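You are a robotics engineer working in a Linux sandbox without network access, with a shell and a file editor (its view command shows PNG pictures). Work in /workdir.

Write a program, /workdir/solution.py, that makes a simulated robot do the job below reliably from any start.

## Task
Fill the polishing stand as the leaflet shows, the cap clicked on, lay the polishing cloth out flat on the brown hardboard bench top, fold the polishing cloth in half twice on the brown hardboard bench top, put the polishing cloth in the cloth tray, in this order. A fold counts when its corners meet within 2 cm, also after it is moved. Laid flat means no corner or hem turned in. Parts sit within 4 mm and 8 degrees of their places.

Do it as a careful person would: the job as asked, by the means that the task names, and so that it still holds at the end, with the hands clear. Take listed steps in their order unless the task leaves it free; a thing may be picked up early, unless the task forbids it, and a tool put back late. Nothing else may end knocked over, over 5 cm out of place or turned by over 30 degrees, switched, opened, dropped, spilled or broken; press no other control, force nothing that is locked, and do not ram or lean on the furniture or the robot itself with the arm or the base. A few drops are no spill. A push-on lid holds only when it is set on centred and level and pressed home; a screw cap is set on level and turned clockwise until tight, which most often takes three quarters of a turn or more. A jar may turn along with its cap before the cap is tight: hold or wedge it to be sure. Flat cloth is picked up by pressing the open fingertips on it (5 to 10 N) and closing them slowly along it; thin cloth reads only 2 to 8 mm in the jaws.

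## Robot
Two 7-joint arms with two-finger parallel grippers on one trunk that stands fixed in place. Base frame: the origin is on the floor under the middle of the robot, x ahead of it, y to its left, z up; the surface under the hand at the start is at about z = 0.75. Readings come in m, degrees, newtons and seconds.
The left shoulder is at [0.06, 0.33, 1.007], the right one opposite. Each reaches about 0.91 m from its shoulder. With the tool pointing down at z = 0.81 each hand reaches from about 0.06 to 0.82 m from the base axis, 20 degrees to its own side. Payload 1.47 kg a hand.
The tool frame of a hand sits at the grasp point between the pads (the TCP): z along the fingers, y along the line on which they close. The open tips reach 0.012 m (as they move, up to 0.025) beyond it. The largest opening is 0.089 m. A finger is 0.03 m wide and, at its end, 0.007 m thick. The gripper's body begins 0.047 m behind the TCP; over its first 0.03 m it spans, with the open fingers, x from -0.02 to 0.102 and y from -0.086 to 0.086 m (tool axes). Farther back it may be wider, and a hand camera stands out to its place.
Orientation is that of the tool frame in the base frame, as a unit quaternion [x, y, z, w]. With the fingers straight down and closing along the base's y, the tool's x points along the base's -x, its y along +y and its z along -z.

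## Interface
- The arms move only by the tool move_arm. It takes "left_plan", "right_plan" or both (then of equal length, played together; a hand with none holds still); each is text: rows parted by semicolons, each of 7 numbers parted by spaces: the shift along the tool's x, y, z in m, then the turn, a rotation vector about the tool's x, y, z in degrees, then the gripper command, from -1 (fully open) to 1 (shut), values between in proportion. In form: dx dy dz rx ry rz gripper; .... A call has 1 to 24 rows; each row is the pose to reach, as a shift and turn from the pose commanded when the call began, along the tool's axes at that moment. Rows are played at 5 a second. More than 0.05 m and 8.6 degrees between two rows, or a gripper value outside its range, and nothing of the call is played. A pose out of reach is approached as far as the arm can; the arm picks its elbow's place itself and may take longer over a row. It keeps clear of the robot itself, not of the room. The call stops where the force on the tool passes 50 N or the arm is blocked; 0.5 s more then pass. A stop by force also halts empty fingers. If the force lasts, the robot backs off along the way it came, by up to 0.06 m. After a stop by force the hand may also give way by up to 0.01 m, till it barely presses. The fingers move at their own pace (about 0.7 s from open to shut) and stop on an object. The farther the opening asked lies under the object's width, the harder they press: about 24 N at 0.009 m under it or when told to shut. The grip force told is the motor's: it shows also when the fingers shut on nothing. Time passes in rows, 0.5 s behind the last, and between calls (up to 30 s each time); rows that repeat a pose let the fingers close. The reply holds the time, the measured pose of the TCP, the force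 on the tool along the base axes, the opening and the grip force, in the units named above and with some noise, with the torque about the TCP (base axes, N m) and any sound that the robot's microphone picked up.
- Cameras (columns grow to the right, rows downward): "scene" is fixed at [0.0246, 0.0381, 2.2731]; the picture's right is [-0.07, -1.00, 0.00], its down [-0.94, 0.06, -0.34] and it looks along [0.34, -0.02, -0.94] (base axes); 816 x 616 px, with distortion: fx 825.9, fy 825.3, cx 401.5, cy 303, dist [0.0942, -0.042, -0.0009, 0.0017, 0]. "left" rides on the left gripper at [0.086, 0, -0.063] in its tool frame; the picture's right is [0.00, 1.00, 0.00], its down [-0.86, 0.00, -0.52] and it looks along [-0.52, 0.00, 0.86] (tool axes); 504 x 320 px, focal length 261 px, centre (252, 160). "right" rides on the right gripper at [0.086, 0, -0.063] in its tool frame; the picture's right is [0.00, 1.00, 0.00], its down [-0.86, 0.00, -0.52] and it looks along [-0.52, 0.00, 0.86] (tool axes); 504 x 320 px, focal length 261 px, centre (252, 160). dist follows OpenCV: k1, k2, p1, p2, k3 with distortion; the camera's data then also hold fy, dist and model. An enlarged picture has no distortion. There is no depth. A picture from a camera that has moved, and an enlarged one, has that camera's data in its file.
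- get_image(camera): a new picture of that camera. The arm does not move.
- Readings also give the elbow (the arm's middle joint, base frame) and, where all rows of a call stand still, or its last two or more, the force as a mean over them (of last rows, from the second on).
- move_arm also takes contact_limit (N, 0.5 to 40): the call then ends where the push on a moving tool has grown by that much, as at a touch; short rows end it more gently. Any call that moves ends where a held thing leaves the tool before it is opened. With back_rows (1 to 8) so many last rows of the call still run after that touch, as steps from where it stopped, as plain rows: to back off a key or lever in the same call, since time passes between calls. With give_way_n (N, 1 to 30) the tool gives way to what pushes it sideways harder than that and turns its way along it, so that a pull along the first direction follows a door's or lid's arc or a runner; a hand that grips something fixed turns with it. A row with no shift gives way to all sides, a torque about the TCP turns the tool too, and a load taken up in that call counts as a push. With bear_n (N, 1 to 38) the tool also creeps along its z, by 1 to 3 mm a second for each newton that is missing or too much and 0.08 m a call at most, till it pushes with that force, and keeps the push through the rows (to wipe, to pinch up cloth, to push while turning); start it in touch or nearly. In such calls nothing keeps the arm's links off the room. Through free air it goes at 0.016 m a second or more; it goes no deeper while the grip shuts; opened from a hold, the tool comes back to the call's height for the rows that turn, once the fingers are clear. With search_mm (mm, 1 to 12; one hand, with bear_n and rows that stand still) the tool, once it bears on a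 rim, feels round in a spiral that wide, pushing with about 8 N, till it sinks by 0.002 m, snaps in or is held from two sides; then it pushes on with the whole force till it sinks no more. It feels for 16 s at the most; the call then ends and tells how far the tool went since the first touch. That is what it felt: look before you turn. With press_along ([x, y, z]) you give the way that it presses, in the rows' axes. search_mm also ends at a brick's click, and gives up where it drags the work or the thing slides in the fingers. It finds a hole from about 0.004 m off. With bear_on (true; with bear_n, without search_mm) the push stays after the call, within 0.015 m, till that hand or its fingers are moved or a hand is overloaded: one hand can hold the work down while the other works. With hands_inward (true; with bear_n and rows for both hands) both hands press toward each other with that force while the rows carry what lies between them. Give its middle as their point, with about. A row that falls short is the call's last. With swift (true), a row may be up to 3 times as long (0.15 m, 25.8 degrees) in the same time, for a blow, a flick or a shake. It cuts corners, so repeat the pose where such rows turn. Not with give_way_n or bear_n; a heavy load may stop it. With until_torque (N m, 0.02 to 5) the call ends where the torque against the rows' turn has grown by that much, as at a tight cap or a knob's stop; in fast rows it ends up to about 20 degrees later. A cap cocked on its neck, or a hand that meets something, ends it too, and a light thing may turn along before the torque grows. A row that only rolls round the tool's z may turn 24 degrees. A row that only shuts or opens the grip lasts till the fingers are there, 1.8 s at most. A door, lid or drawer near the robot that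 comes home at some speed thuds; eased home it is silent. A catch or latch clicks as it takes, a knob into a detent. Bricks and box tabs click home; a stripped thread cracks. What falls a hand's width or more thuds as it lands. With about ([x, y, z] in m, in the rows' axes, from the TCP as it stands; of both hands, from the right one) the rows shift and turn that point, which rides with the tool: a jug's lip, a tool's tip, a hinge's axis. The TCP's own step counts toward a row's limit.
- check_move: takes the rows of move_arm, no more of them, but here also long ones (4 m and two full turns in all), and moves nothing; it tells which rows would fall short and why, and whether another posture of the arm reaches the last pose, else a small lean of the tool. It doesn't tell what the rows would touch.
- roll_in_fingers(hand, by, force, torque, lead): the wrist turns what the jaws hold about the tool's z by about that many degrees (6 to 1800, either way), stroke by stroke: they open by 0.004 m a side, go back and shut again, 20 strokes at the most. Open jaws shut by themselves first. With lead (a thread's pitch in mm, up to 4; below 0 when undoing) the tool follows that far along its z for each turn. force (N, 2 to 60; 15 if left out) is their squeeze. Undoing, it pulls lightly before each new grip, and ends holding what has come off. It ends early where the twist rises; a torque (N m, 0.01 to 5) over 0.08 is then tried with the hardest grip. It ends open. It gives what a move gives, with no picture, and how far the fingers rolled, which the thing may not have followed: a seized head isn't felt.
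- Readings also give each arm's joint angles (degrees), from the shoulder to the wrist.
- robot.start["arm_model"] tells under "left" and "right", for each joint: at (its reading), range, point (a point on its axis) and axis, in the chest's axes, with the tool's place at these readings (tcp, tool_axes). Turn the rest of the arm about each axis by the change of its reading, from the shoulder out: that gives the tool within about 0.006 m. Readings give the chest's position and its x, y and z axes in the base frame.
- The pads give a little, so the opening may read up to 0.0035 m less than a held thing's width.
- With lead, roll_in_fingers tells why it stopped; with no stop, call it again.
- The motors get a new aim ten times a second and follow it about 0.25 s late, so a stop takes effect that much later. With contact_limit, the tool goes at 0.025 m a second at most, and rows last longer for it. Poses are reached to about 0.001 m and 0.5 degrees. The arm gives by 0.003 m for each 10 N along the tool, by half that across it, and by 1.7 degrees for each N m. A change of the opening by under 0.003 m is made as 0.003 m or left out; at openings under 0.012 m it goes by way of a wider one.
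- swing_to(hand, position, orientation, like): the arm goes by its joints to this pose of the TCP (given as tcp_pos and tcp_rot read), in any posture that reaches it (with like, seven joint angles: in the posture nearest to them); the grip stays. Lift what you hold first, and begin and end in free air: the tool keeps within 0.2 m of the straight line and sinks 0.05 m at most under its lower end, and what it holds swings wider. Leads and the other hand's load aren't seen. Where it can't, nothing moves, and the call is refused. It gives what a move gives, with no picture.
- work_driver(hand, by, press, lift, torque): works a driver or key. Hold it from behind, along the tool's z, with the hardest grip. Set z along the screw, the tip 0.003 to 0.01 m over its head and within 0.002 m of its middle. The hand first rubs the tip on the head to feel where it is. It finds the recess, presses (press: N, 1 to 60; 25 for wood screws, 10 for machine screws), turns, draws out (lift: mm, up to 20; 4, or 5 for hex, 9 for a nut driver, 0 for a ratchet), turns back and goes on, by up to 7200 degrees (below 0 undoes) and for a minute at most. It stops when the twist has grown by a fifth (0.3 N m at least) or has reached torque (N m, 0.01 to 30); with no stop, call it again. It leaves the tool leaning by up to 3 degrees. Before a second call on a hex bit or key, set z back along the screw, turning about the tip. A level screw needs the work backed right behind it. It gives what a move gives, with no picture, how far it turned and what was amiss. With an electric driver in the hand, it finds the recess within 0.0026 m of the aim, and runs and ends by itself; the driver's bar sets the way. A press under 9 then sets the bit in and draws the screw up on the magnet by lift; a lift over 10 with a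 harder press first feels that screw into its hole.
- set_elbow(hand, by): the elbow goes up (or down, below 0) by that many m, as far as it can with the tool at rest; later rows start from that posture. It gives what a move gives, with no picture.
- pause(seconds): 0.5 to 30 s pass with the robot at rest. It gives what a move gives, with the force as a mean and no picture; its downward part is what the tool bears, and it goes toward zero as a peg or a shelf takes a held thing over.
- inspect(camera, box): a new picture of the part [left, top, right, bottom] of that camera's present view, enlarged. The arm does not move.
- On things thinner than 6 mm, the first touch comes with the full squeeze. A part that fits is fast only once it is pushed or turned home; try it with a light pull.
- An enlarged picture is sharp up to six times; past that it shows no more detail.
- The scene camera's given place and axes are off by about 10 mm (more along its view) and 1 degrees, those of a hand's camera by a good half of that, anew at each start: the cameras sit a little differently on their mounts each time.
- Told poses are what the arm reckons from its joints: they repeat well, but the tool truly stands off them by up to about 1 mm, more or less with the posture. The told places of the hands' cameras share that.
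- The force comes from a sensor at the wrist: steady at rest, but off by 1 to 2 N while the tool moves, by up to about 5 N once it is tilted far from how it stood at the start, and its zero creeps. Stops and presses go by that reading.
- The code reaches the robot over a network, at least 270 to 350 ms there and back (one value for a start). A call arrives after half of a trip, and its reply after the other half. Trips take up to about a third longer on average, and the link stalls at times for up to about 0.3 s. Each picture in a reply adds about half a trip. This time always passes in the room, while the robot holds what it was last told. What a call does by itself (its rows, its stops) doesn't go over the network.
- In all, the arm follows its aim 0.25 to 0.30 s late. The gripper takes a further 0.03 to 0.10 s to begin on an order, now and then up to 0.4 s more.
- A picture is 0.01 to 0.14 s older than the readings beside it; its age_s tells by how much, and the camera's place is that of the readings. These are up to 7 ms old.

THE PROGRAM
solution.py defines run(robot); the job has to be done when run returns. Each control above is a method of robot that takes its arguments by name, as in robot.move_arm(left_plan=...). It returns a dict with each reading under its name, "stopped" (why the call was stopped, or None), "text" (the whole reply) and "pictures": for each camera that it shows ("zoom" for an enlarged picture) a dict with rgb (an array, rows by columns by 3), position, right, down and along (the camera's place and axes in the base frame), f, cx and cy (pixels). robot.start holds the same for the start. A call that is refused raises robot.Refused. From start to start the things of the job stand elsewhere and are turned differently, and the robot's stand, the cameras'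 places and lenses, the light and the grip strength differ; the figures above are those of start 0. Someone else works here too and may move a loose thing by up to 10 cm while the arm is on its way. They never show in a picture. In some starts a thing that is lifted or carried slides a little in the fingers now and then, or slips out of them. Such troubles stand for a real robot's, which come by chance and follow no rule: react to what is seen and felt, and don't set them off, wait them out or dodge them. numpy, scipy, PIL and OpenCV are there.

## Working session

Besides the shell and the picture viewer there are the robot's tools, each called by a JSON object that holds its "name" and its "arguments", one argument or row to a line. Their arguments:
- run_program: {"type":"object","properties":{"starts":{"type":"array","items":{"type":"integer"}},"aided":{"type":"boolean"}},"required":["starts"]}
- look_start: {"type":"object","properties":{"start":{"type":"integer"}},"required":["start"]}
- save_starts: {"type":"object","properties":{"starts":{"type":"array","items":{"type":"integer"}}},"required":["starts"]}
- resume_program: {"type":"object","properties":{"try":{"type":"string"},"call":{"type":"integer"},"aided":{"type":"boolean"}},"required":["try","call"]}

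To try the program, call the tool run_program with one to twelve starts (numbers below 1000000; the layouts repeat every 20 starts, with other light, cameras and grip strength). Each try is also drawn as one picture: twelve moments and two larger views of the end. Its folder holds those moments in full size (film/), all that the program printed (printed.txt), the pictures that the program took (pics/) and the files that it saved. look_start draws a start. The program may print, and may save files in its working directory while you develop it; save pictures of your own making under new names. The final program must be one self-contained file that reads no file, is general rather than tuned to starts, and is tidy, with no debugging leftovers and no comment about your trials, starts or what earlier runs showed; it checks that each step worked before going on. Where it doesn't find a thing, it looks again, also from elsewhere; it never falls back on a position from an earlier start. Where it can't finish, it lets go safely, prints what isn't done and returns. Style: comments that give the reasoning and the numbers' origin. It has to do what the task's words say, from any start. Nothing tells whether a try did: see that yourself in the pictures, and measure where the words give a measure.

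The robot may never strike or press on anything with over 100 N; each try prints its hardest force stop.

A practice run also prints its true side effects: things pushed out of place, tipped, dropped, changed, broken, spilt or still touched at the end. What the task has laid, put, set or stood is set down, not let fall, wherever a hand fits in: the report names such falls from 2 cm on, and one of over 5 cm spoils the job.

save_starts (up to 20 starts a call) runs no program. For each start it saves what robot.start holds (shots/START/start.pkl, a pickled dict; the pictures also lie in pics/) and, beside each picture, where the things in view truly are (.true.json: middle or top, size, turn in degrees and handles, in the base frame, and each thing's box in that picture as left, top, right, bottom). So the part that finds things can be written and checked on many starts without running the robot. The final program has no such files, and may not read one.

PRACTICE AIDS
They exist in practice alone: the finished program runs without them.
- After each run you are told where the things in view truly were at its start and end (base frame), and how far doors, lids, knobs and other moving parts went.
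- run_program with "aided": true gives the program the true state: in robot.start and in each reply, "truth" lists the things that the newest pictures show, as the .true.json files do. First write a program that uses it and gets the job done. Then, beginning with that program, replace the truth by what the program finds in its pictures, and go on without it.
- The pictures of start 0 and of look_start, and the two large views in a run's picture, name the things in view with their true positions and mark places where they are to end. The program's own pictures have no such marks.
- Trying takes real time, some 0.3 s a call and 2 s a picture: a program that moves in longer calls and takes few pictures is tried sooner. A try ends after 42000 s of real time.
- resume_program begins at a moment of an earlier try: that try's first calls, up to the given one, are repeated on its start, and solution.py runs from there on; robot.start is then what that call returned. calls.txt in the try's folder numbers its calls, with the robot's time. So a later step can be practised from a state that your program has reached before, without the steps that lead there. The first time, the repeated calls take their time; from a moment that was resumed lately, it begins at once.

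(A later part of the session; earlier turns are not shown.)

```bash
cd /workdir && cat exp/w1.py exp/lib3.py exp/lib4.py dev/debug.py dev/build.py
```

```text
class Late(Exception): pass
class Limit: minutes=60
_play=Rig.play
def timed_play(s,*a,**k):
    if time.time()-T0>60*Limit.minutes: raise Late()
    return _play(s,*a,**k)
Rig.play=timed_play
def true_parts(tag):
    seen={}
    for q in REC[-10:]:
        for t in q['truth']:
            if any(w in t['name'] for w in('bar','wheel','bottle','cap')): seen[t['name']]=t
    log('  TRUTH',tag,[{k:v for k,v in t.items() if k not in('box','size')} for t in seen.values()])
def sabotage(kind,share):
    """drop one part on its way"""
    low=Filler.low_way; left=[1]
    def low_way(s,thing,hold,p,R):
        rows=low(s,thing,hold,p,R)
        if left and kind in thing.shape.name:
            left.pop(); k=max(2,int(share*len(rows))); log('  SABOTAGE',thing.shape.name,k,len(rows),rows[k-1][0])
            rows=rows[:k]+[(a,b,thing.shape.width+0.012) for a,b,_ in rows[k:k+3]]
        return rows
    Filler.low_way=low_way
def topple(rig,kit,name):
    t=next(t for t in kit.loose if name in t.shape.name); L=rig.left; pts=kit.obstacles(None,t); xy=t.T[:2,3]
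    def free(a):
        line=np.linspace(xy-0.04*direction(a),xy+0.11*direction(a),12)
        return min(spatial.cKDTree(pts[:,:2]).query(line)[0].min(),kit.bench.margin(line))
    a=max(range(0,360,15),key=free); d=direction(a); R=tool(L.azimuth(xy)+wrap(a-L.azimuth(xy),180)); h=kit.z+t.shape.height*0.85+0.025
    log('  TOPPLE',name,a,free(a))
    rig.travel({L:(at(xy-0.045*d,kit.z+0.16),R,0.0)},kit.z+0.16); rig.go(L,at(xy-0.045*d,h),step=0.01); rig.go(L,at(xy+0.012*d,h),step=0.008); rig.go(L,at(xy,kit.z+0.16),step=0.02)
def square_up(place,o,toward,now,two=False):
    by=wrap(toward-now); site=place.site
    Watch.tag='turn2' if two else 'turn1'; log('  turn by %.0f'%by,two)
    if not(two and place.steer(o,o.middle,[(o.middle+(site-o.middle)*s,by*s) for s in(0.25,0.5,0.75,1)])): place.swivel(o,by)
    return place.look(),True
def cloth_job(place,v):
    sp,fo=Spreader(place),Folder(place)
    if v>=2: FIRST.lays={0:(180,0)}; SECOND.lays={0:(180,0)}
    elif v==1: SECOND.lays={0:(180,90),15:(195,60),30:(210,30),45:(225,0)}
    for attempt in range(3):
        o=sp.flatten()
        fo.fold(o,FIRST); o=place.look()
        if o.is_flat(0.011): fo.fold(o,FIRST); o=place.look()
        if not 0.44<o.share<0.62: continue
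        if v>=2:
            _,u,_,_=o.axes(fo.crease); o,ok=square_up(place,o,-90,heading(u),v==3)
        for k in range(3):
            fo.fold(o,SECOND); o=place.look()
            if o.share<0.44: break
        if o.share>0.34: continue
        crease=o.axes(fo.crease)[1]
        if v>=2:
            o,ok=square_up(place,o,heading(place.tray.T[:2,3]-place.site),heading(crease))
            if ok: crease=unit(place.tray.T[:2,3]-place.site)
        for k in range(3):
            if Stower(place).stow(o,crease):
                place.look_at_tray(); return
            o=place.look()
def run(robot):
    import traceback
    n=start_no(robot); robot=record(robot); rig,bench=Rig(robot),Bench()
    try:
        rig.swing(rig.right,at(rig.right.shoulder+[0.29,-0.02],1.1),tool(0))
        kit=Kit(rig,bench); kit.begin()
        try:
            if n==0: topple(rig,kit,'white bar')
            if n==4: topple(rig,kit,'bottle')
            if n==5:
                c=next(t for t in kit.loose if t.shape is CAP); c.T=c.upended
            if n in SAB: sabotage(*SAB[n])
            _s=Kit.survey
            def survey(s,turned):
                log('SURVEY t=%.0f'%rig.reply['clock']); _s(s,turned); true_parts('survey')
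            Kit.survey=survey
            Filler(kit).fill(); log('FILLED t=%.0f r=%.0f'%(rig.reply['clock'],(time.time()-T0)/60))
        except Exception:
            log(traceback.format_exc()); Limit.minutes=75
            rig.set_grip(rig.left,min(OPEN,rig.left.width+0.02)); rig.go(rig.left,at(rig.left.p,0.95),step=0.02); clear_parts(rig,kit)
        dump('rec',REC); Limit.minutes=130
        kit.cloth=np.zeros((0,3)); place=Workplace(rig,bench,kit.stand,kit.obstacles(None)); place.begin()
        cloth_job(place,VAR[n])
    except Exception:
        log(traceback.format_exc())
    Limit.minutes=999; clear_hands(rig)
    log('end',rig.reply['clock'],'cpu %.0f real %.0f'%(time.process_time(),(time.time()-T0)/60)); dump('rec',REC)
SAB={1:('green',0.8),2:('wheel',0.5),3:('wheel',0.8),6:('cap',0.8),7:('bottle',0.8),10:('blue',0.4)}
VAR={0:2,1:1,2:3,3:1,4:1,5:2,6:3,7:2,8:2,9:3,10:1,11:2}
def clear_parts(rig,kit):
    """experiment only: move the parts near the cloth to the far left"""
    L=rig.left; z=kit.z; s=kit.stand.T[:2,3]; b=s+[0.065,-0.335]; filler=Filler(kit)
    P=sorted([t for t in kit.loose if t.T[1,3]-b[1]<0.27],key=lambda t:-t.shape.height)
    for t in P:
        g=filler.plain_grasp(t) if kit.stands(t) else filler.righting_grasp(t)
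        if g is None: continue
        p,R=split(t.T@g.pose); opening=g.opening
        free=[b+[x,y] for y in np.arange(0.58,0.3,-0.02) for x in np.arange(-0.1,-0.31,-0.02)]
        free=[q for q in free if min(np.linalg.norm(q-o.T[:2,3]) for o in kit.loose)>0.075 and np.linalg.norm(kit.stand.cloud[:,:2]-q,axis=1).min()>0.06 and np.linalg.norm(q-L.shoulder)>0.27]
        q=free[0] if free else b+[0.15,0.6]
        rig.travel({L:(p+0.06*UP,R,opening)},z+0.15,0.048); rig.go(L,p,step=0.01); rig.set_grip(L,0)
        d=at(q-t.T[:2,3],0); R2=R if L.reaches(p+d,R) else tool(0)
        rig.travel({L:(p+d+0.04*UP,R2,None)},z+0.17,0.048); rig.go(L,p+d+0.002*UP,step=0.008); rig.set_grip(L,t.shape.width+0.012)
        rig.go(L,at(L.p,z+0.16),step=0.03); t.T=frame(d)@t.T
    log('cleared',len(P),rig.reply['clock'])
class Watch:
    n=0; tag='heap'; C=None; open=0
def true_cloth():
    c=[t for q in REC[-2:] for t in q['truth'] if t['name']=='polishing cloth']
    return c[0] if c else None
def watch(s,o):
    REC[-1]['tag']=Watch.tag; REC[-1]['site']=s.site; REC[-1]['z']=s.z; Watch.n+=1; c=true_cloth()
    ch=Chart(o.middle-0.23,o.middle+0.23,0.001); v=o.views[-1]; pts=ch.points(s.z+0.002)
    im=v.sample(v.rgb,pts)[...,::-1].copy()
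    cv2.polylines(im,[ch.pixel(o.points).round().astype(np.int32)],True,(255,0,0),1)
    F=lambda a:' '.join('%.0f'%(1000*x) for x in a)
    if o.share>0.05:
        for k in o.corners: cv2.circle(im,tuple(ch.pixel(k.xy).astype(int).tolist()),7,(0,0,255),2 if k.flaw<1.6 else 1)
        log('LOOK',Watch.tag,'t=%.0f n=%d r=%.0f'%(s.rig.reply['clock'],s.rig.robot.n,(time.time()-T0)/60),'area %.3f'%(o.area/SIDE**2),'sides',F(o.sides),'diag',F(o.diagonals),'box',F(o.axes(X)[2:]),'wav',F([o.waviness]),'whole',o.whole,'flat',o.is_flat(0.007),'flaws',*['%.1f'%k.flaw for k in o.corners if k.flaw<3])
    if c:
        C=np.array(c['own_corners']); Watch.C=C; D=lambda i,j:np.linalg.norm(C[i]-C[j]); Watch.open=c['lies_open']
        for q in C: cv2.circle(im,tuple(ch.pixel(q).astype(int).tolist()),3,(0,160,0),-1)
        log('  TRUE open',c['lies_open'],'top %.0f'%(1000*c['top_z']-750),'sides',F([D(i,(i+1)%4) for i in range(4)]),'diag',F([D(0,2),D(1,3)]),'at',((C-at(o.middle,0.75))*1000).round().astype(int).tolist())
    cv2.imwrite('top_%02d_%s.png'%(Watch.n,Watch.tag),im[::-1,::-1]); dump('rec',REC); Watch.tag='again'
    return o
T0=time.time()
_look=Workplace.look; _lat=Workplace.look_at_tray
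Workplace.look=lambda s,*a:watch(s,_look(s,*a))
def watched_tray(s):
    o=_lat(s)
    if Watch.tag=='stow': watch(s,o); log('  beyond tray %.1f'%(1000*s.beyond_tray(o.points).max()))
    return o
Workplace.look_at_tray=watched_tray
def tagged(cls,name):
    f=getattr(cls,name)
    def g(s,*a,**k):
        Watch.tag=name; return f(s,*a,**k)
    setattr(cls,name,g)
for _c,_n in((Spreader,'spread'),(Spreader,'gather'),(Spreader,'pull'),(Spreader,'comb'),(Workplace,'recentre'),(Folder,'fold'),(Stower,'stow')): tagged(_c,_n)
SHOTS=[]
def snap(rig,arm,tag):
    im=rig.robot.inspect(camera=arm.name,box=[152,160,352,315])['pictures']['zoom']['rgb']
    cv2.imwrite('z_%02d_%02d_%s.png'%(Watch.n,len(SHOTS),tag),cv2.resize(np.ascontiguousarray(im[...,::-1]),(360,279),interpolation=cv2.INTER_AREA)); SHOTS.append(tag)
def cloth_only(rig):
    rig.swing(rig.right,np.array([0.35,-0.35,1.10]),tool(0,0))
    bench=Bench(); kit=Kit(rig,bench); kit.begin(); clear_parts(rig,kit)
    c=Workplace(rig,bench,kit.stand,np.concatenate([kit.stand.cloud,moved(kit.stand.T@frame(at(RING,0.02)),BOTTLE.cloud),bench.leaflet]))
    c.begin(); return c
def resumed(robot,key):
    """experiment only: the cloth's worker as it was in an earlier try"""
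    resume_start(robot)
    if 'chest position' not in robot.start: robot.start['chest position']=[0,0,1.007]
    s=pickle.load(open('/workdir/dev/state/%s.pkl'%key,'rb')); robot=record(robot); rig=Rig(robot)
    for a in rig.arms: a.mount=s['mount'][a.name]; a.bench=s['col'][a.name]; a.grip=a.width
    bench=Bench(); vars(bench).update(s['bench']); stand=Thing(STAND,s['stand'])
    c=Workplace(rig,bench,stand,np.concatenate([stand.cloud,moved(stand.T@frame(at(RING,0.02)),BOTTLE.cloud),bench.leaflet]))
    global find_fixture
    keep=find_fixture; find_fixture=lambda *a:(s['tray'],1.0); c.find_tray([]); find_fixture=keep; c.site=s['site']
    return c
def zoom(rig,arm,point,tag,size=0.05):
    """enlarged picture round a place, and the true corners"""
    place=arm.p+arm.R@CAMERA_PLACE; q=(np.asarray(point)-place)@(arm.R@CAMERA_AXES); u,v=261*q[:2]/q[2]+[252,160]; h=max(30,261*size/q[2])
    u,v=np.clip(u,h,503-h),np.clip(v,min(h,159),319-min(h,159))
    r=rig.robot.inspect(camera=arm.name,box=[int(u-h),max(0,int(v-0.75*h)),int(u+h),min(319,int(v+0.75*h))])
    cv2.imwrite('z_%02d_%s.png'%(len(SHOTS),tag),cv2.resize(np.ascontiguousarray(r['pictures']['zoom']['rgb'][...,::-1]),(440,330),interpolation=cv2.INTER_AREA)); SHOTS.append(tag)
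    t=truth(r,'polishing cloth')
    if t: log('   T',tag,((np.array(t[0]['own_corners'])-[0,0,0.75])*1000).round().astype(int).tolist(),'top',t[0]['top_z'])
def corners_now(rig,tag,arm=None):
    r=rig.robot.inspect(camera='scene',box=[250,100,560,400]) if arm is None else rig.robot.get_image(camera=arm.name)
    t=truth(r,'polishing cloth')
    if t: log('   T',tag,((np.array(t[0]['own_corners'])-[0,0,0.75])*1000).round().astype(int).tolist(),'top',t[0]['top_z'])
    return np.array(t[0]['own_corners']) if t else None
import pickle, os, time
np.set_printoptions(precision=4, suppress=True, linewidth=200)
def dump(name, obj):
    pickle.dump(obj, open(name + '.pkl', 'wb'))
def truth(reply, name):
    return [t for t in reply.get('truth', []) if t['name'] == name]
def show(arm, tag=''):
    print(tag, arm.name, 'p', arm.p, 'yaw %.1f' % heading(arm.R[:, 0]), 'z', arm.R[:, 2], 'w %.4f' % arm.width, 'F', arm.force, 'q', arm.joints)
class Timed:
    def __init__(s, robot): s.r=robot; s.start=robot.start; s.Refused=robot.Refused; s.log=[]; s.clock=0
    def __getattr__(s, n):
        f=getattr(s.r,n)
        def g(**k):
            t=time.time(); r=f(**k); c=r.get('clock',s.clock)
            s.log.append((n,round(time.time()-t,1),round(c-s.clock,1))); s.clock=c
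            return r
        return g
_log = open('log.txt', 'w')
def log(*a):
    print(*a, file=_log); _log.flush()
def show(arm, tag=''):
    log(tag, arm.name, 'p', arm.p, 'yaw %.1f' % heading(arm.R[:, 0]), 'w %.4f' % arm.width, 'F', arm.force, 'q', arm.joints.round().astype(int))
def resume_start(robot):
    """a resumed program's start lacks the arm model"""
    if 'arm_model' not in robot.start:
        robot.start['arm_model'] = pickle.load(open('/workdir/shots/0/start.pkl', 'rb'))['arm_model']
        if 'left_tcp_pos' not in robot.start:
            robot.start.update(robot.pause(seconds=0.5))
def cloth_truth(robot, tag, camera='scene'):
    r = robot.get_image(camera=camera); c = truth(r, 'polishing cloth')
    if c: log(tag, 'own', c[0]['own_corners'], 'open', c[0]['lies_open'], 'top', c[0]['top_z'], {k:v for k,v in c[0].items() if k not in ('own_corners','lies_open','top_z','name','corners')})
    return (c[0] if c else None), r

REC=[]
def record(robot):
    """keep every picture with the truth beside it; log stops"""
    look, play = Rig.look, Rig.play
    class Tap:
        def __init__(s): s.start=robot.start; s.Refused=robot.Refused; s.n=0; s.last=None
        def __getattr__(s, name):
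            f=getattr(robot,name)
            def g(**k):
                try: r=f(**k)
                except robot.Refused as e:
                    log('   REFUSED',name,e); raise
                s.n+=1; s.last=r
                if r.get('stopped') and 'contact_limit' not in k and 'search_mm' not in k: log('   STOP call',s.n,r['stopped'][:110])
                if 'heard' in r.get('text',''): log('   HEARD call',s.n,r.get('heard'),[l for l in r['text'].split('\n') if 'heard' in l])
                return r
            return g
    tap=Tap()
    def look2(rig, arm):
        v=look(rig,arm); r=tap.last
        REC.append(dict(n=tap.n,arm=arm.name,pic=r['pictures'][arm.name],w=arm.width,truth=r.get('truth',[]),mount=arm.mount.copy(),bench=arm.bench))
        return v
    Rig.look=look2
    return tap

START_NO={(0.444, 0.3534): 0, (0.4466, 0.2643): 1, (0.3981, 0.3147): 2, (0.4156, 0.4625): 3, (0.2696, 0.6718): 4, (0.382, 0.2616): 5, (0.3504, 0.4794): 6, (0.4366, 0.459): 7, (0.3668, 0.4252): 8, (0.4635, 0.4424): 9, (0.4086, 0.2178): 10, (0.3868, 0.2539): 11, (0.4096, 0.4556): 12, (0.3576, 0.2939): 13, (0.3585, 0.293): 14, (0.4745, 0.3374): 15, (0.4254, 0.4139): 16, (0.4508, 0.2736): 17, (0.4539, 0.4523): 18, (0.3817, 0.262): 19}
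KNOWN={9: ([0.0035, -0.0018, 0.0229, -0.0064, 0.0025, -0.0015], [0.0024, 0.0001, 0.0194, -0.0029, 0.0046, 0.0081], [0.5843, 0.4941, 0.7499]), 8: ([0.0027, -0.0024, 0.0037, 0.0023, -0.0011, -0.0001], [0.0043, 0.0018, 0.005, -0.0115, 0.0068, 0.0024], [0.635, 0.5453, 0.7493]), 7: ([-0.0069, 0.0035, -0.004, -0.0045, -0.0096, 0.0035], [-0.0011, -0.0082, -0.0055, 0.008, -0.0088, 0.0033], [0.5349, 0.5437, 0.7496]), 1: ([0.0038, -0.0044, 0.0007, -0.0043, 0.0072, 0.0057], [0.0012, -0.0053, 0.0081, 0.0004, 0.0001, -0.0174], [0.5834, 0.3451, 0.7503]), 0: ([0.0001, 0.004, -0.0035, -0.0121, 0.0007, -0.0014], [-0.0038, 0.0015, 0.0036, 0.0011, -0.0076, 0.0024], [0.5847, 0.3448, 0.7503]), 5: ([-0.0018, -0.0022, 0.0058, 0.0114, 0.0087, 0.0011], [-0.0042, 0.0005, 0.0047, 0.002, 0.0036, 0.0105], [0.5856, 0.3452, 0.7506]), 2: ([0.0001, -0.0001, 0.0092, 0.0046, -0.0127, -0.0071], [0.0027, 0.0049, 0.0024, -0.0055, -0.0057, 0.003], [0.5341, 0.3951, 0.7504]), 11: ([0.0013, -0.001, 0.0083, 0.0016, -0.0007, -0.0066], [0.0041, -0.0022, -0.0041, -0.0076, -0.0023, 0.0016], [0.634, 0.3455, 0.7501]), 4: ([-0.0006, 0.0042, 0.0036, 0.0008, 0.0077, 0.0074], [-0.0035, -0.0016, -0.002, -0.001, -0.0031, 0.0107], [0.6362, 0.394, 0.7498]), 10: ([-0.0005, 0.0011, 0.0034, 0.0008, -0.006, -0.0057], [-0.0009, 0.0022, 0.0077, 0.0023, 0.0063, 0.0046], [0.6351, 0.3458, 0.7503]), 6: ([0.0034, -0.003, -0.0003, 0.0078, 0.011, -0.0148], [-0.0006, -0.0074, 0.0115, -0.0095, -0.0021, -0.0025], [0.6358, 0.5457, 0.7504]), 12: ([0.0015, 0.0035, 0.0174, -0.0057, 0.0011, 0.0021], [-0.0002, -0.001, -0.0016, -0.0039, 0.0112, -0.0158], [0.5848, 0.4443, 0.7506])}
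def start_no(robot):
    p=np.array(robot.start['left_tcp_pos'][:2]); return min(START_NO.items(),key=lambda e:np.linalg.norm(p-e[0]))[1]
"""build.py [exp/file.py ...]: join the sources (and an experiment) into solution.py; lines ending in #D are for experiments only"""
import sys,glob,re
parts=[open(f).read().strip('\n') for f in sorted(glob.glob('/workdir/src/*.py'))]
if len(sys.argv)>1:
    parts.append(open('/workdir/dev/debug.py').read())
    parts+= [open(f).read() for f in sys.argv[1:]]
else:
    parts=['\n'.join(l for l in p.split('\n') if not l.rstrip().endswith('#D')) for p in parts]
open('/workdir/solution.py','w').write('\n\n\n'.join(parts).rstrip('\n')+'\n')
compile(open('/workdir/solution.py').read(),'solution.py','exec')
```

```bash
cd /workdir && cat src/20_camera.py
```

```text
# ----------------------------------------------------------------------------
# Pictures
# ----------------------------------------------------------------------------


# The hand camera in the tool frame, from the robot's description: its place,
# and its right, down and along axes as columns.
CAMERA_PLACE = np.array([0.0865, 0.0, -0.0633])
CAMERA_AXES = np.array([[0.0, -0.856, -0.517], [1.0, 0.0, 0.0], [0.0, -0.517, 0.856]])


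class View:
    """A hand camera's picture.

    `mount` corrects the camera's told pose: a shift in m and a rotation
    vector in radians, both along the camera's own axes. `bench` is the
    bench's colour as this camera showed it before, if known.
    """

    def __init__(self, picture, mount=np.zeros(6), opening=OPEN, bench=None):
        self.rgb = np.ascontiguousarray(picture["rgb"], np.uint8)
        self.f, self.centre = float(picture["f"]), np.array([picture["cx"], picture["cy"]], float)
        self.told_place = np.array(picture["position"], float)
        axes = np.array([picture["right"], picture["down"], picture["along"]], float).T
        self.told_axes = Rotation.from_matrix(axes).as_matrix()
        R = Rotation.from_matrix(self.told_axes @ CAMERA_AXES.T).as_matrix()
        self.tool = frame(self.told_place - R @ CAMERA_PLACE, R)
        self.opening, self.masks = opening, {}
        self.bench = bench_colour(self.rgb, bench)
        self.correct(mount)

    @cached_property
    def tone(self):
        """Log ratios of red and of blue to green, and log green, each less the bench's.

        Measured against the bench they hardly change with exposure or colour cast.
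        """
        rgb = cv2.GaussianBlur(self.rgb.astype(np.float32), (0, 0), 0.7)
        r, g, b = cv2.split(np.log((rgb + 6) / (self.bench + 6)))
        return np.dstack([r - g, b - g, g])

    def mask(self, colour):
        if colour not in self.masks:
            self.masks[colour] = self.classify(colour)
        return self.masks[colour]

    def classify(self, colour):
        """1.0 where the picture has this colour; the bounds lie between the things' measured tones."""
        r, b, g = cv2.split(self.tone)
        yellowness = -(r + b)
        # In full sun red and green clip, and yellow shows only as a lack of blue.
        lit = self.rgb[..., :2].min(axis=2).astype(np.float32)
        pale = (lit > 240) * np.clip((lit - self.rgb[..., 2] - 12) / 30, 0, 1)
        rules = {
            "bench": lambda: (np.hypot(r - 0.03, b + 0.02) < 0.14) & (yellowness < 0.1) & (g > -0.9) & (g < 0.3),
            "brown": lambda: (r > 0.11 - 0.1 * np.minimum(g, 0)) & (b > -0.11 - 0.85 * r),
            "white": lambda: (r < -0.12) & (b > 0.02) & (b < 0.36) & (yellowness < 0.2) & (g > -0.3),
            "green": lambda: (r < -0.52) & (b < 0.08),
            "blue": lambda: (r < -0.5) & (b > 0.22) & (yellowness > 0.03),
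            "navy": lambda: (b > 0.33) & (yellowness < 0.03),
            "yellow": lambda: np.maximum((yellowness > 0.33) & (r > np.interp(g, [-0.3, 0], [-0.3, -0.42])), pale),
            "wood": lambda: (yellowness > 0.1) & (yellowness < 0.36) & (b < 0.07),
            "grey": lambda: (r < -0.15) & (b > 0.12) & (np.abs(yellowness) < 0.15) & (g < 0.25),
        }
        return rules[colour]().astype(np.float32)

    @cached_property
    def clear(self):
        """1.0 where the hand's own fingers do not hide the scene."""
        clear = np.ones(self.rgb.shape[:2], np.float32)
        for low, high in finger_boxes(self.opening):
            self.fill(clear, moved(self.tool, box_corners(low, high)), 0.0)
        return cv2.erode(clear, np.ones((5, 5), np.uint8))

    def without(self, things):
        """A copy in which all that these things cover counts as unseen."""
        view = copy.copy(self)
        view.clear = self.clear.copy()
        for thing in things:
            if np.all((moved(thing.T, thing.shape.points) - self.place) @ self.axes[:, 2] > 0.01):
                view.clear *= 1 - cv2.dilate(thing.shape.silhouette(self, thing.T), np.ones((3, 3), np.uint8))
        return view

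    def besides(self, colour):
        """A copy in which all of a colour counts as unseen."""
        view = copy.copy(self)
        view.clear = self.clear * (1 - cv2.dilate(self.mask(colour), np.ones((3, 3), np.uint8)))
        return view

    def fill(self, image, points, value):
        """Paint the convex outline of points in space."""
        pixels = np.clip(self.project(points), -5000, 5000)
        cv2.fillConvexPoly(image, cv2.convexHull(np.round(pixels * 8).astype(np.int32)), value, shift=3)
        return image

    def correct(self, mount):
        self.place = self.told_place + self.told_axes @ mount[:3]
        self.axes = self.told_axes @ Rotation.from_rotvec(mount[3:6]).as_matrix()

    def project(self, points):
        """Pixel indices of points; the told centre counts from the first pixel's corner."""
        local = (np.asarray(points, float) - self.place) @ self.axes
        return self.f * local[..., :2] / np.maximum(local[..., 2:], 1e-4) + self.centre - 0.5

    def rays(self, pixels):
        flat = (np.asarray(pixels, float) + 0.5 - self.centre) / self.f
        return np.concatenate([flat, np.ones_like(flat[..., :1])], -1) @ self.axes.T

    def on_plane(self, pixels, z):
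        rays = self.rays(pixels)
        return self.place + rays * ((z - self.place[2]) / np.minimum(rays[..., 2:], -1e-3))

    def sees(self, points, margin=2):
        """Which points are in the picture and not behind a finger."""
        uv = self.project(points)
        rows, columns = self.rgb.shape[:2]
        inside = ((uv[..., 0] >= margin) & (uv[..., 0] <= columns - 1 - margin)
                  & (uv[..., 1] >= margin) & (uv[..., 1] <= rows - 1 - margin))
        u, v = np.moveaxis(np.where(inside[..., None], uv, 0).round().astype(int), -1, 0)
        return inside & (self.clear[v, u] > 0)

    def sample(self, image, points):
        """Values of `image` where a 2-D array of points appears."""
        uv = self.project(points).astype(np.float32)
        return cv2.remap(image, uv[..., 0], uv[..., 1], cv2.INTER_LINEAR, borderMode=cv2.BORDER_CONSTANT)


class Chart:
    """A raster on a level plane: rows run along the base's x, columns along y."""

    def __init__(self, low, high, cell):
        self.low, self.cell = np.array(low, float), cell
        self.shape = tuple(np.ceil((np.array(high) - self.low) / cell).astype(int) + 1)

    def points(self, z):
        i, j = np.indices(self.shape)
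        return np.stack([self.low[0] + i * self.cell, self.low[1] + j * self.cell, np.full(self.shape, z)], -1)

    def place(self, pixels):
        """Base x, y of OpenCV's (column, row) pairs."""
        return self.low + np.asarray(pixels, float)[..., ::-1] * self.cell

    def pixel(self, xy):
        return ((np.asarray(xy, float)[..., :2] - self.low) / self.cell)[..., ::-1]

    def lookup(self, image, xy):
        index = self.pixel(xy)[..., ::-1]
        return ndimage.map_coordinates(image, np.moveaxis(index, -1, 0), order=1, mode="nearest")


def camera_pose(place, yaw, pitch=CAMERA_LEAN):
    """The tool pose that puts the hand's camera at `place`."""
    R = tool(yaw, pitch)
    return np.asarray(place, float) - R @ CAMERA_PLACE, R


def aimed_pose(target, yaw, pitch, distance):
    """The tool pose from which the hand's camera looks straight at `target`."""
    return camera_pose(target - distance * tool(yaw, pitch) @ CAMERA_AXES[:, 2], yaw, pitch)


def bench_colour(image, known=None):
    """The bench's colour in a picture: the commonest reddish brown, or the one like `known`."""
    rgb = image[::4, ::4].reshape(-1, 3).astype(np.float32) + 1
    red, blue = np.log(rgb[:, 0] / rgb[:, 1]), np.log(rgb[:, 2] / rgb[:, 1])
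    brown = (red > 0.15) & (red < 0.6) & (blue > -0.5) & (blue < 0.0) & (rgb[:, 1] > 45)
    if known is not None:
        # The wood and the cloth are yellower than the bench at any exposure.
        brown &= np.abs(red + blue - math.log(known[0] * known[2] / known[1] ** 2)) < 0.07
    if brown.sum() < 100:
        return np.array([175.0, 125.0, 100.0], np.float32) if known is None else known
    for _ in range(3):
        near = np.hypot(red - np.median(red[brown]), blue - np.median(blue[brown])) < 0.12
        brown = brown & near if (brown & near).any() else brown
    return np.median(rgb[brown], axis=0)


def bench_grain(view, chart, z):
    """The bench's mottling laid out on the chart, and where it is to be trusted."""
    tone = view.tone
    plain = cv2.erode(view.mask("bench"), np.ones((5, 5), np.uint8))
    points = chart.points(z)
    weight = (view.sample(plain, points) > 0.99).astype(np.float32)
    grey = view.sample(np.ascontiguousarray(tone[..., 2] + 0.3 * (tone[..., 0] + tone[..., 1])), points)

    def smooth(sigma):
        return (cv2.GaussianBlur(grey * weight, (0, 0), sigma)
                / np.maximum(cv2.GaussianBlur(weight, (0, 0), sigma), 1e-3))

    # Shadows move with the arm. Their edges are far stronger than the grain.
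    grain = smooth(1.0) - smooth(4.0)
    strong = np.abs(grain) > 5 * np.median(np.abs(grain[weight > 0])) + 0.01 if weight.any() else weight > 0
    weight *= 1 - cv2.dilate(strong.astype(np.uint8), np.ones((7, 7), np.uint8))
    return grain * weight, weight


def grain_matches(views, z, reach):
    """Pixels of pairs of views that show the same spot of the bench."""
    middle = np.mean([v.on_plane(v.centre, z)[:2] for v in views], axis=0)
    chart = Chart(middle - 0.3, middle + 0.3, 0.0015)
    grains = [bench_grain(v, chart, z) for v in views]
    half, matches = 18, []
    grid = range(half + reach, min(chart.shape) - half - reach, 26)
    for a in range(len(views)):
        for b in range(a + 1, len(views)):
            spots = []
            for i in grid:
                for j in grid:
                    patch = np.s_[i - half:i + half + 1, j - half:j + half + 1]
                    if min(grains[a][1][patch].mean(), grains[b][1][patch].mean()) < 0.8:
                        continue
                    around = grains[b][0][i - half - reach:i + half + reach + 1, j - half - reach:j + half + reach + 1]
                    score = cv2.matchTemplate(around, grains[a][0][patch], cv2.TM_CCOEFF_NORMED)
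                    _, best, _, (x, y) = cv2.minMaxLoc(score)
                    if best > 0.5 and 0 < x < 2 * reach and 0 < y < 2 * reach:
                        spots.append([[j, i], [j + x - reach + peak_shift(*score[y, x - 1:x + 2]),
                                               i + y - reach + peak_shift(*score[y - 1:y + 2, x])]])
            if spots:
                xy = chart.place(spots)
                points = np.dstack([xy, np.full(xy.shape[:2], z)])
                matches.append((a, b, views[a].project(points[:, 0]), views[b].project(points[:, 1])))
    return matches


def peak_shift(before, best, after):
    """Where a parabola through three samples peaks, from the middle one."""
    return 0.5 * (before - after) / min(before - 2 * best + after, -1e-9)


def fit_mount(views, z, doubt=0.01):
    """The camera's error of mounting and the bench's height, from views turned every way.

    With the right figures, all views put a spot of the bench at one place.
    Returns them with the number of matches that agree within a millimetre.
    `doubt` is by how much the given height may be off.
    """
    x, agreed = np.zeros(7), 0
    # The shift and the turn are what the robot's description allows for.
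    expected = np.r_[[0.005] * 3, [0.01] * 3, doubt]

    def misfit(x, matches):
        for v in views:
            v.correct(x)
        return np.concatenate([(views[a].on_plane(p, z + x[6]) - views[b].on_plane(q, z + x[6]))[:, :2]
                               for a, b, p, q in matches])

    for reach, scale in ((14, 0.002), (4, 0.0006)):
        matches = grain_matches(views, z + x[6], reach)
        if not matches:
            break
        x = optimize.least_squares(lambda x: np.r_[misfit(x, matches).ravel() / scale, x / expected],
                                   x, loss="cauchy", x_scale=expected).x
        agreed = int((np.linalg.norm(misfit(x, matches), axis=1) < 0.001).sum())
    return x[:6], z + x[6], agreed


def polyline(corners, spacing, closed=True):
    """Points along straight edges, clear of the corners, and their directions."""
    corners = np.asarray(corners, float)
    points, tangents = [], []
    for a, b in zip(corners, np.roll(corners, -1, axis=0) if closed else corners[1:]):
        count = max(1, round(np.linalg.norm(b - a) / spacing))
        points.append(a + np.outer((np.arange(count) + 0.5) / count, b - a))
        tangents.append(np.tile(unit(b - a), (count, 1)))
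    return np.concatenate(points), np.concatenate(tangents)


def circle(xy, radius, z, count=24):
    angle = np.arange(count) * 2 * np.pi / count
    return np.c_[xy[0] + radius * np.cos(angle), xy[1] + radius * np.sin(angle), np.full(count, z)]


def rectangle(xy, half_x, half_y, z):
    return np.array([[xy[0] + a * half_x, xy[1] + b * half_y, z] for a, b in ((-1, -1), (1, -1), (1, 1), (-1, 1))])


def join(edges):
    return tuple(np.concatenate(column) for column in zip(*edges))


def find_edges(view, points, tangents, reach):
    """The strongest step of colour within `reach` m across each point of a model's edge.

    Returns where it lies, the direction across it, and its strength.
    """
    pixels = view.project(points)
    along = view.project(points + 1e-4 * tangents) - pixels
    across = along[:, ::-1] * [1, -1] / np.maximum(np.linalg.norm(along, axis=1, keepdims=True), 1e-9)
    span = max(2.0, reach * view.f / np.median((points - view.place) @ view.axes[:, 2]))
    steps = np.arange(-math.ceil(2 * span) - 3, math.ceil(2 * span) + 4) / 2
    uv = (pixels[:, None] + steps[None, :, None] * across[:, None]).astype(np.float32)
    image = cv2.GaussianBlur(view.rgb.astype(np.float32), (0, 0), 0.7)
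    profile = cv2.remap(image, uv[..., 0], uv[..., 1], cv2.INTER_LINEAR, borderMode=cv2.BORDER_REPLICATE)
    slope, steps = np.linalg.norm(profile[:, 4:] - profile[:, :-4], axis=2), steps[2:-2]
    peak = (slope[:, 1:-1] >= slope[:, :-2]) & (slope[:, 1:-1] > slope[:, 2:])
    merit = peak * np.sqrt(slope[:, 1:-1]) * np.exp(-0.5 * (steps[1:-1] / span) ** 2)
    row, k = np.arange(len(points)), merit.argmax(axis=1) + 1
    before, best, after = slope[row, k - 1], slope[row, k], slope[row, k + 1]
    offset = steps[k] + 0.25 * (before - after) / np.minimum(before - 2 * best + after, -1e-6)
    strength = np.where(peak[row, k - 1], best, 0.0)
    return pixels + np.where(strength > 0, offset, 0.0)[:, None] * across, across, strength
```

```bash
cd /workdir && cat src/30_shapes.py src/35_bench.py; cat exp/r7.py
```

```text
# ----------------------------------------------------------------------------
# The rigid things, and how they are found
# ----------------------------------------------------------------------------


class Shape:
    """A thing's model about the middle of its foot.

    solids: convex point clouds whose outlines are looked for. marks: level
    outlines on top of it. symmetry: the turn in degrees that changes nothing.
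    """

    def __init__(self, name, colour, solids, marks, symmetry):
        self.name, self.colour, self.solids, self.marks, self.symmetry = name, colour, solids, marks, symmetry
        self.points = np.concatenate(solids)
        self.height = self.points[:, 2].max()
        self.width = 2 * self.points[:, 1].max()

    @cached_property
    def cloud(self):
        """Points about 4 mm apart on the thing's surface, to keep the hand clear of."""
        clouds = [self.points] + [mark - [0, 0, drop] for mark in self.marks
                                  for drop in np.arange(0, mark[0, 2], 0.008)]
        for solid in self.solids:
            steps = [np.linspace(low, high, math.ceil((high - low) / 0.004) + 1)
                     for low, high in zip(solid.min(axis=0), solid.max(axis=0))]
            grid = np.stack(np.meshgrid(*steps), -1).reshape(-1, 3)
            faces = spatial.ConvexHull(solid).equations
            depth = -(grid @ faces[:, :3].T + faces[:, 3]).max(axis=1)
            clouds.append(grid[(depth > -0.001) & (depth < 0.002)])
        return np.concatenate(clouds)

    def edges(self, view, T):
        """Points and directions, in the thing's own frame, of the edges that the view shows."""
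        spacing = max(0.003, self.width / 40)
        hulls = [cv2.convexHull(view.project(moved(T, s)).astype(np.float32), returnPoints=False)[:, 0]
                 for s in self.solids]
        outlines = [view.project(moved(T, s[hull])).astype(np.float32) for s, hull in zip(self.solids, hulls)]
        edges = []
        for k, (solid, hull) in enumerate(zip(self.solids, hulls)):
            points, tangents = polyline(solid[hull], spacing)
            keep = [all(cv2.pointPolygonTest(other, (float(u), float(v)), True) < -1
                        for j, other in enumerate(outlines) if j != k)
                    for u, v in view.project(moved(T, points))]
            edges.append((points[keep], tangents[keep]))
        eye = moved(np.linalg.inv(T), view.place)
        edges += [polyline(mark, spacing) for mark in self.marks if eye[2] > mark[0, 2] + 0.01]
        points, tangents = join(edges)
        seen = view.sees(moved(T, points))
        return points[seen], tangents[seen]

    def silhouette(self, view, T):
        image = np.zeros(view.rgb.shape[:2], np.float32)
        for solid in self.solids:
            view.fill(image, moved(T, solid), 1.0)
        return image


class Thing:
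    """A shape and where it was last seen."""

    def __init__(self, shape, T):
        self.shape, self.T = shape, T

    @property
    def middle(self):
        return moved(self.T, [0, 0, self.shape.height / 2])

    @property
    def cloud(self):
        return moved(self.T, self.shape.cloud)

    @property
    def tilt(self):
        return math.degrees(math.acos(np.clip(self.T[2, 2], -1, 1)))

    @property
    def upended(self):
        """The pose that has foot and top changed over."""
        return self.T @ frame([0, 0, self.shape.height], turn([1, 0, 0], 180))


def lathe(*profile, xy=(0.0, 0.0)):
    """A round solid from pairs of radius and height."""
    return np.concatenate([circle(xy, radius, z) for radius, z in profile])


def bar(colour):
    return Shape(colour + " bar", colour, [box_corners([-0.0123, -0.0123, 0.0], [0.0123, 0.0123, 0.06])],
                 [rectangle([0, 0], 0.0121, 0.0121, 0.06)], 90)


# Sizes in m, triangulated from calibrated hand camera pictures.
BARS = [bar(colour) for colour in ("brown", "white", "green", "blue")]     # the leaflet's order
WHEEL = Shape("felt wheel", "white", [lathe((0.0152, 0.0), (0.017, 0.002), (0.017, 0.018), (0.0152, 0.02))],
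              [circle([0, 0], 0.004, 0.02, 12)], 0)
BOTTLE = Shape("bottle", "navy", [lathe((0.0195, 0.002), (0.0195, 0.063), (0.017, 0.070), (0.011, 0.077)),
                                  lathe((0.0087, 0.078), (0.0087, 0.091))], [], 0)
CAP = Shape("cap", "yellow", [lathe((0.012, 0.0), (0.012, 0.017))], [], 0)

# The stand's own frame has the pockets behind (+x), the ring on the right (-y).
PLATE_TOP, BLOCK_TOP, RING_TOP, PEG_TOP = 0.008, 0.030, 0.032, 0.038
POCKETS = [(0.032, y) for y in (0.090, 0.048, 0.006, -0.036)]               # in the order of BARS
PEGS = [(-0.034, y) for y in (0.081, 0.027, -0.027, -0.081)]
RING = (0.030, -0.084)
STAND = Shape("stand", "wood",
              [box_corners([-0.0595, -0.1145, 0.002], [0.0595, 0.1145, 0.0075]),
               box_corners([0.011, -0.057, PLATE_TOP], [0.053, 0.111, BLOCK_TOP]),
               lathe((0.0245, PLATE_TOP), (0.0245, RING_TOP), xy=RING)],
              [rectangle([0.032, 0.027], 0.021, 0.084, BLOCK_TOP), circle(RING, 0.0245, RING_TOP)]
              + [rectangle(xy, 0.0145, 0.0145, BLOCK_TOP) for xy in POCKETS]
              + [circle(xy, 0.0026, PEG_TOP - 0.001, 12) for xy in PEGS], 360)
TRAY_FLOOR = 0.004
TRAY_HALF, TRAY_TOP = 0.115, 0.030
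TRAY = Shape("tray", "grey", [np.concatenate([lathe((0.008, 0.002), (0.008, TRAY_TOP), xy=xy) for xy in
                                              rectangle([0, 0], TRAY_HALF - 0.008, TRAY_HALF - 0.008, 0)])], [], 90)


def fit_pose(shape, T, views, slack, reaches=(0.004, 0.002, 0.001), axes=None):
    """Refine a thing's pose until its model's edges lie on the pictures'.

    `slack` tells how far it may shift (m) along and turn (radians) about each
    of `axes`, the base's by default. Returns the pose and the share of the
    model's edge that is found where it should be.
    """
    slack = np.asarray(slack, float)
    free = slack > 0
    axes = np.eye(3) if axes is None else axes
    pivot = moved(T, [0, 0, shape.height / 2])

    def pose(x):
        step = np.zeros(6)
        step[free] = x * slack[free]
        R = Rotation.from_rotvec(axes @ step[3:]).as_matrix()
        return frame(pivot + axes @ step[:3] - R @ pivot, R) @ T

    def misfit(x, found):
        now = pose(x)
        return np.concatenate([((view.project(moved(now, points)) - pixels) * across).sum(axis=1)
                               for view, points, pixels, across, _ in found])

    x = np.zeros(free.sum())
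    for reach in reaches:
        found, now = [], pose(x)
        for view in views:
            points, tangents = shape.edges(view, now)
            if len(points) > 5:
                found.append((view, points, *find_edges(view, moved(now, points), tangents @ now[:3, :3].T, reach)))
        if not found:
            return T, 0.0
        # Steps of colour under 12 grey levels are grain; from 36 on they count in full.
        weight = np.clip((np.concatenate([entry[4] for entry in found]) - 12) / 24, 0, 1)
        pixel = np.mean([view.f / np.linalg.norm(view.place - pivot) for view, *_ in found])
        scale = max(0.6, 0.4 * reach * pixel)
        for _ in range(4):
            error = misfit(x, found)
            J = np.array([(misfit(x + 1e-3 * e, found) - error) / 1e-3 for e in np.eye(len(x))]).T
            w = weight / (scale ** 2 + error ** 2)
            x = x - np.linalg.solve(J.T @ (J * w[:, None]) + np.eye(len(x)), J.T @ (w * error) + x)
    return pose(x), float(np.mean(weight * (np.abs(misfit(x, found)) < max(1.0, 0.0008 * pixel))))


ON_BENCH = (0.01, 0.01, 0, 0, 0, 0.3)       # slack of a thing that rests on a level top
ANYHOW = (0.01, 0.01, 0.01, 0.3, 0.3, 0.3)  # and of one that has fallen on other things


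def colour_match(shape, T, views):
    """How much of the thing's outline has its colour, less how much of the strip round it has."""
    inside, around = [], []
    for view in views:
        body, mask = shape.silhouette(view, T), view.mask(shape.colour)
        core = cv2.erode(body, np.ones((3, 3), np.uint8)) * view.clear > 0
        strip = (cv2.dilate(body, np.ones((11, 11), np.uint8)) - cv2.dilate(body, np.ones((5, 5), np.uint8)))
        if core.sum() > min(0.5 * body.sum(), 4000) > 10:
            inside.append(mask[core].mean())
            around.append(mask[strip > 0].mean())
    return float(np.mean(inside) - np.mean(around)) if inside else 0.0


def votes(views, colour, chart, z):
    """For each cell at height z, the share of the views that show the colour there."""
    points = chart.points(z)
    seen = sum(view.sample(view.clear, points) for view in views)
    return sum(view.sample(view.mask(colour) * view.clear, points) for view in views) / np.maximum(seen, 1.5)


def peaks(score, chart, least, apart, count):
    """The best places of a chart, at least `apart` from each other."""
    score, places = score.copy(), []
    while len(places) < count and score.max() > least:
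        i, j = np.unravel_index(score.argmax(), score.shape)
        places.append(chart.place([j, i]))
        cv2.circle(score, (int(j), int(i)), round(apart / chart.cell), -1.0, -1)
    return places


def disc_mean(image, chart, outer, inner=0.0):
    n = math.ceil(outer / chart.cell)
    radius = np.hypot(*np.mgrid[-n:n + 1, -n:n + 1]) * chart.cell
    kernel = ((radius <= outer) & (radius >= inner)).astype(np.float32)
    return cv2.filter2D(image, -1, kernel / kernel.sum())


def best_pose(shape, guesses, views, slack=ON_BENCH, reaches=(0.004, 0.002, 0.001), axes=None):
    """The best fit from several first guesses, rated by edges and colour alike."""
    fits = [fit_pose(shape, T, views, slack, reaches, axes) for T in guesses]
    T, edges = max(fits, key=lambda fit: fit[1])
    return T, math.sqrt(edges * max(colour_match(shape, T, views), 0.0))


def nearest_views(views, point, count=3):
    showing = [view for view in views if view.sees(np.asarray(point), 12)]
    return sorted(showing, key=lambda view: np.linalg.norm(view.place - point))[:count]


def find_standing(shape, views, chart, z, within, count):
    """Poses and ratings of upright parts: columns of the colour with none round their tops."""
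    top = min(shape.height - 0.003, 0.06)
    levels = [votes(views, shape.colour, chart, z + h) for h in (0.35 * top, top)]
    radius = shape.width / 2
    score = (disc_mean(np.minimum(*levels), chart, 0.8 * radius)
             - disc_mean(levels[1], chart, 1.4 * radius + 0.008, 1.4 * radius + 0.002))
    found = []
    for xy in peaks(score * within, chart, 0.15, shape.width, count):
        yaws = range(0, shape.symmetry, 22) if shape.symmetry else [0]
        found.append(best_pose(shape, [frame(at(xy, z), turn(UP, yaw)) for yaw in yaws],
                               nearest_views(views, at(xy, z + top))))
    return found


def fallen_poses(shape, middle, tilts):
    """First guesses for a part that lies or leans about a middle; only the bottle's ends differ."""
    return [frame(middle, turn(UP, yaw) @ turn([0, 1, 0], tilt)) @ frame([0, 0, -shape.height / 2])
            for tilt in tilts for yaw in range(0, 180 if tilt == 90 and shape is not BOTTLE else 360,
                                               20 if tilt == 90 else 60 if tilt else 360)]


def find_fallen(shape, views, chart, z, within, count):
    """Poses and ratings of parts that lie on the bench or on other things: lone spots of the colour."""
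    heights = min(shape.width, shape.height) / 2 + np.arange(0.002, 0.04, 0.007)
    reach = math.hypot(shape.width, shape.height) / 2
    scores = [disc_mean(level, chart, 0.4 * shape.width) - disc_mean(level, chart, reach + 0.008, reach)
              for level in (votes(views, shape.colour, chart, z + height) for height in heights)]
    found = []
    for xy in peaks(np.max(scores, axis=0) * within, chart, 0.3, reach, count):
        # A tall spot scores at several heights; its middle is at the middle one.
        column = np.array([chart.lookup(score, xy[None])[0] for score in scores])
        middle = at(xy, z + heights[column > 0.9 * column.max()].mean())
        found.append(best_pose(shape, fallen_poses(shape, middle, (90, 25)), nearest_views(views, middle, 4), ANYHOW))
    return found


def find_fixture(shape, views, chart, z, within):
    """Pose and rating of the stand or the tray: a rectangle of its colour on the bench."""
    colour = votes(views, shape.colour, chart, z + 0.015) * within
    half = shape.points[:, :2].max(axis=0)
    n = math.ceil((np.linalg.norm(half) + 0.02) / chart.cell)
    offsets = np.stack(np.mgrid[-n:n + 1, -n:n + 1], -1) * chart.cell
    options = []
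    for yaw in range(0, min(shape.symmetry, 180), 5):
        beyond = (np.abs(offsets @ turn(UP, yaw)[:2, :2]) - half).max(axis=-1)
        inside, around = beyond < 0, (beyond > 0.004) & (beyond < 0.02)
        score = cv2.filter2D(colour, -1, (inside / inside.sum() - 0.5 * around / around.sum()).astype(np.float32),
                             borderType=cv2.BORDER_CONSTANT)
        options.append((score.max(), yaw, peaks(score, chart, -1.0, 0.1, 1)[0]))
    _, yaw, xy = max(options, key=lambda option: option[0])
    guesses = [frame(at(xy, z), turn(UP, yaw + flip)) for flip in ((0, 180) if shape.symmetry > 180 else (0,))]
    return best_pose(shape, guesses, nearest_views(views, at(xy, z), 4), reaches=(0.01, 0.005, 0.002, 0.001))
# ----------------------------------------------------------------------------
# The bench
# ----------------------------------------------------------------------------

BENCH_HEIGHT = 0.75     # "about", says the description; calibration refines it
LEAFLET_HEIGHT = 0.27


def largest_patch(mask):
    count, labels, stats, _ = cv2.connectedComponentsWithStats(mask)
    return (labels == 1 + stats[1:, cv2.CC_STAT_AREA].argmax()).astype(np.uint8) if count > 1 else mask


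def opened(mask, cells):
    return cv2.morphologyEx(mask.astype(np.uint8), cv2.MORPH_OPEN, np.ones((cells, cells), np.uint8))


class Bench:
    """The bench top's height and outline, and the leaflet that stands on it."""

    def __init__(self):
        self.z = BENCH_HEIGHT
        self.chart = Chart([0.12, -0.7], [1.0, 0.95], 0.002)
        self.seen = np.zeros(self.chart.shape, np.uint8)
        self.top, self.inland = self.seen, None
        self.behind = np.zeros_like(self.seen)
        self.leaflet = np.zeros((0, 3))

    def add(self, views):
        """Widen the known top by what these views show of it; the top is convex."""
        self.seen = self.seen | largest_patch(opened(votes(views, "bench", self.chart, self.z) > 0.6, 9))
        if not self.seen.any():
            raise Trouble("the bench was not found")
        self.top = cv2.fillConvexPoly(np.zeros_like(self.seen), cv2.convexHull(cv2.findNonZero(self.seen)), 1)
        self.inland = cv2.distanceTransform(np.pad(self.top, 1), cv2.DIST_L2, 5)[1:-1, 1:-1] * self.chart.cell

    def margin(self, xy):
        """How far the outermost of these places is from the bench's edge."""
        return self.chart.lookup(self.inland, np.reshape(xy, (-1, 2))).min()

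    @property
    def clear(self):
        """The part of the top on which things may lie: all but the leaflet's place."""
        return self.top * (1 - self.behind)

    def find_leaflet(self, views, stand):
        """All views agree on the leaflet's white only along its foot, whence it leans back 1 in 2."""
        beyond = self.chart.points(0)[..., 0] > stand.T[0, 3] + 0.06
        white = largest_patch(opened((votes(views, "white", self.chart, self.z) > 0.6) * self.top * beyond, 5))
        # Failing that, all behind the stand is kept out of.
        foot = stand.T[:2, 3] + np.array([[0.08, -0.3], [0.08, 0.26]])
        if white.any():
            hull = self.chart.place(cv2.approxPolyDP(cv2.convexHull(cv2.findNonZero(white)), 3, True)[:, 0])
            edges = [np.array(sorted(edge, key=lambda xy: xy[1])) for edge in zip(hull, np.roll(hull, 1, axis=0))]
            edges = [edge for edge in edges if 0.35 < edge[1, 1] - edge[0, 1] < 0.46]
            foot = min(edges, key=lambda edge: edge[:, 0].sum(), default=foot)
        along = unit(foot[1] - foot[0])
        ends, back = foot + np.outer([-0.015, 0.015], along), -left_of(along)
        log("leaflet", foot.ravel())  #D
        self.leaflet = np.array([at(xy + back * height / 2, self.z + height) for xy in np.linspace(*ends, 45)
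                                 for height in np.arange(0, LEAFLET_HEIGHT, 0.01)])
        area = self.chart.pixel(np.r_[ends - 0.004 * back, ends[::-1] + back]).round().astype(np.int32)
        self.behind = cv2.fillConvexPoly(np.zeros_like(self.seen), area, 1)
def pop_variant():
    L=open('/workdir/dev/queue.txt').read().strip().split('\n'); open('/workdir/dev/queue.txt','w').write('\n'.join(L[1:])+'\n'); log('VARIANT',L[0]); return eval('dict(%s)'%L[0])
def spy(c):
    rig=c.rig; L,R=rig.arms; pinch,stretch,land=Hands.pinch,Hands.stretch,Hands.land
    def show(tag):
        for a in rig.arms: zoom(rig,a,a.tip+0.01*UP,tag+a.name[0],0.04)
    def p(s,*a):
        r=pinch(s,*a); show('pinch'); return r
    def l(s,*a):
        r=land(s,*a); zoom(rig,L,L.tip,'land',0.045); return r
    def st(s,*a):
        r=stretch(s,*a); corners_now(rig,'hang'); return r
    Hands.pinch,Hands.stretch,Hands.land=p,st,l
    def undo(): Hands.pinch,Hands.stretch,Hands.land=pinch,stretch,land
    return undo
def hem(c,o,tag):
    """rectified close-ups of the whole cloth"""
    rig=c.rig; ims=[]
    for a in rig.arms:
        v=rig.look(a); uv=v.project([at(p,c.z) for p in o.box]); lo,hi=uv.min(0)-6,uv.max(0)+6
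        pic=rig.robot.inspect(camera=a.name,box=[int(max(0,lo[0])),int(max(0,lo[1])),int(min(503,hi[0])),int(min(319,hi[1]))])['pictures']['zoom']
        w=View(pic,a.mount,a.width,a.bench); ch=Chart(o.box.min(0)-0.015,o.box.max(0)+0.015,0.0005); ims.append(w.sample(w.rgb,ch.points(c.z+0.003))[::-1,::-1,::-1])
        dump('hem_%s_%s'%(tag,a.name),dict(pic=pic,mount=a.mount,bench=a.bench,z=c.z,C=Watch.C,box=o.box,points=o.points))
    cv2.imwrite('h_%s.png'%tag,np.hstack(ims))
def sd():
    C=Watch.C[:,:2]; i=0 if np.linalg.norm(C[0]-C[1])<np.linalg.norm(C[0]-C[3]) else 1
    log('  OFFSETS',((C[i]-C[i+1])*1000).round(),((C[i-1]-C[(i+2)%4])*1000).round())
def result(): log('RESULT %.0f'%(1000*spatial.distance.pdist(Watch.C).max()))
def run(robot):
    import traceback
    try:
        v=pop_variant(); g=v.get
        c=resumed(robot,g('key','018_2')); rig=c.rig; fo=Folder(c)
        for k,x in g('first',{}).items(): setattr(FIRST,k,x)
        for k,x in g('second',{}).items(): setattr(SECOND,k,x)
        o=c.look()
        if g('pull',0): Spreader(c).pull(o); o=c.look()
        if g('one',1):
            fo.fold(o,FIRST); o=c.look(); sd(); hem(c,o,'1')
        if not g('two',1): return
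        if g('one',1): Watch.tag='turn'; c.swivel(o,wrap(-90-heading(o.axes(-X)[1]))); o=c.look()
        undo=spy(c); fo.fold(o,SECOND); undo(); o=c.look(); result(); hem(c,o,'2')
        if g('stow',0) and o.share<0.31:
            to=c.tray.T[:2,3]-c.site; Watch.tag='turn'; c.swivel(o,wrap(heading(to)-heading(o.axes(-X)[1]))); o=c.look(); result()
            Stower(c).stow(o,to); c.look_at_tray(); result()
    except Exception:
        log(traceback.format_exc())
    log('wall',time.time()-T0)
```

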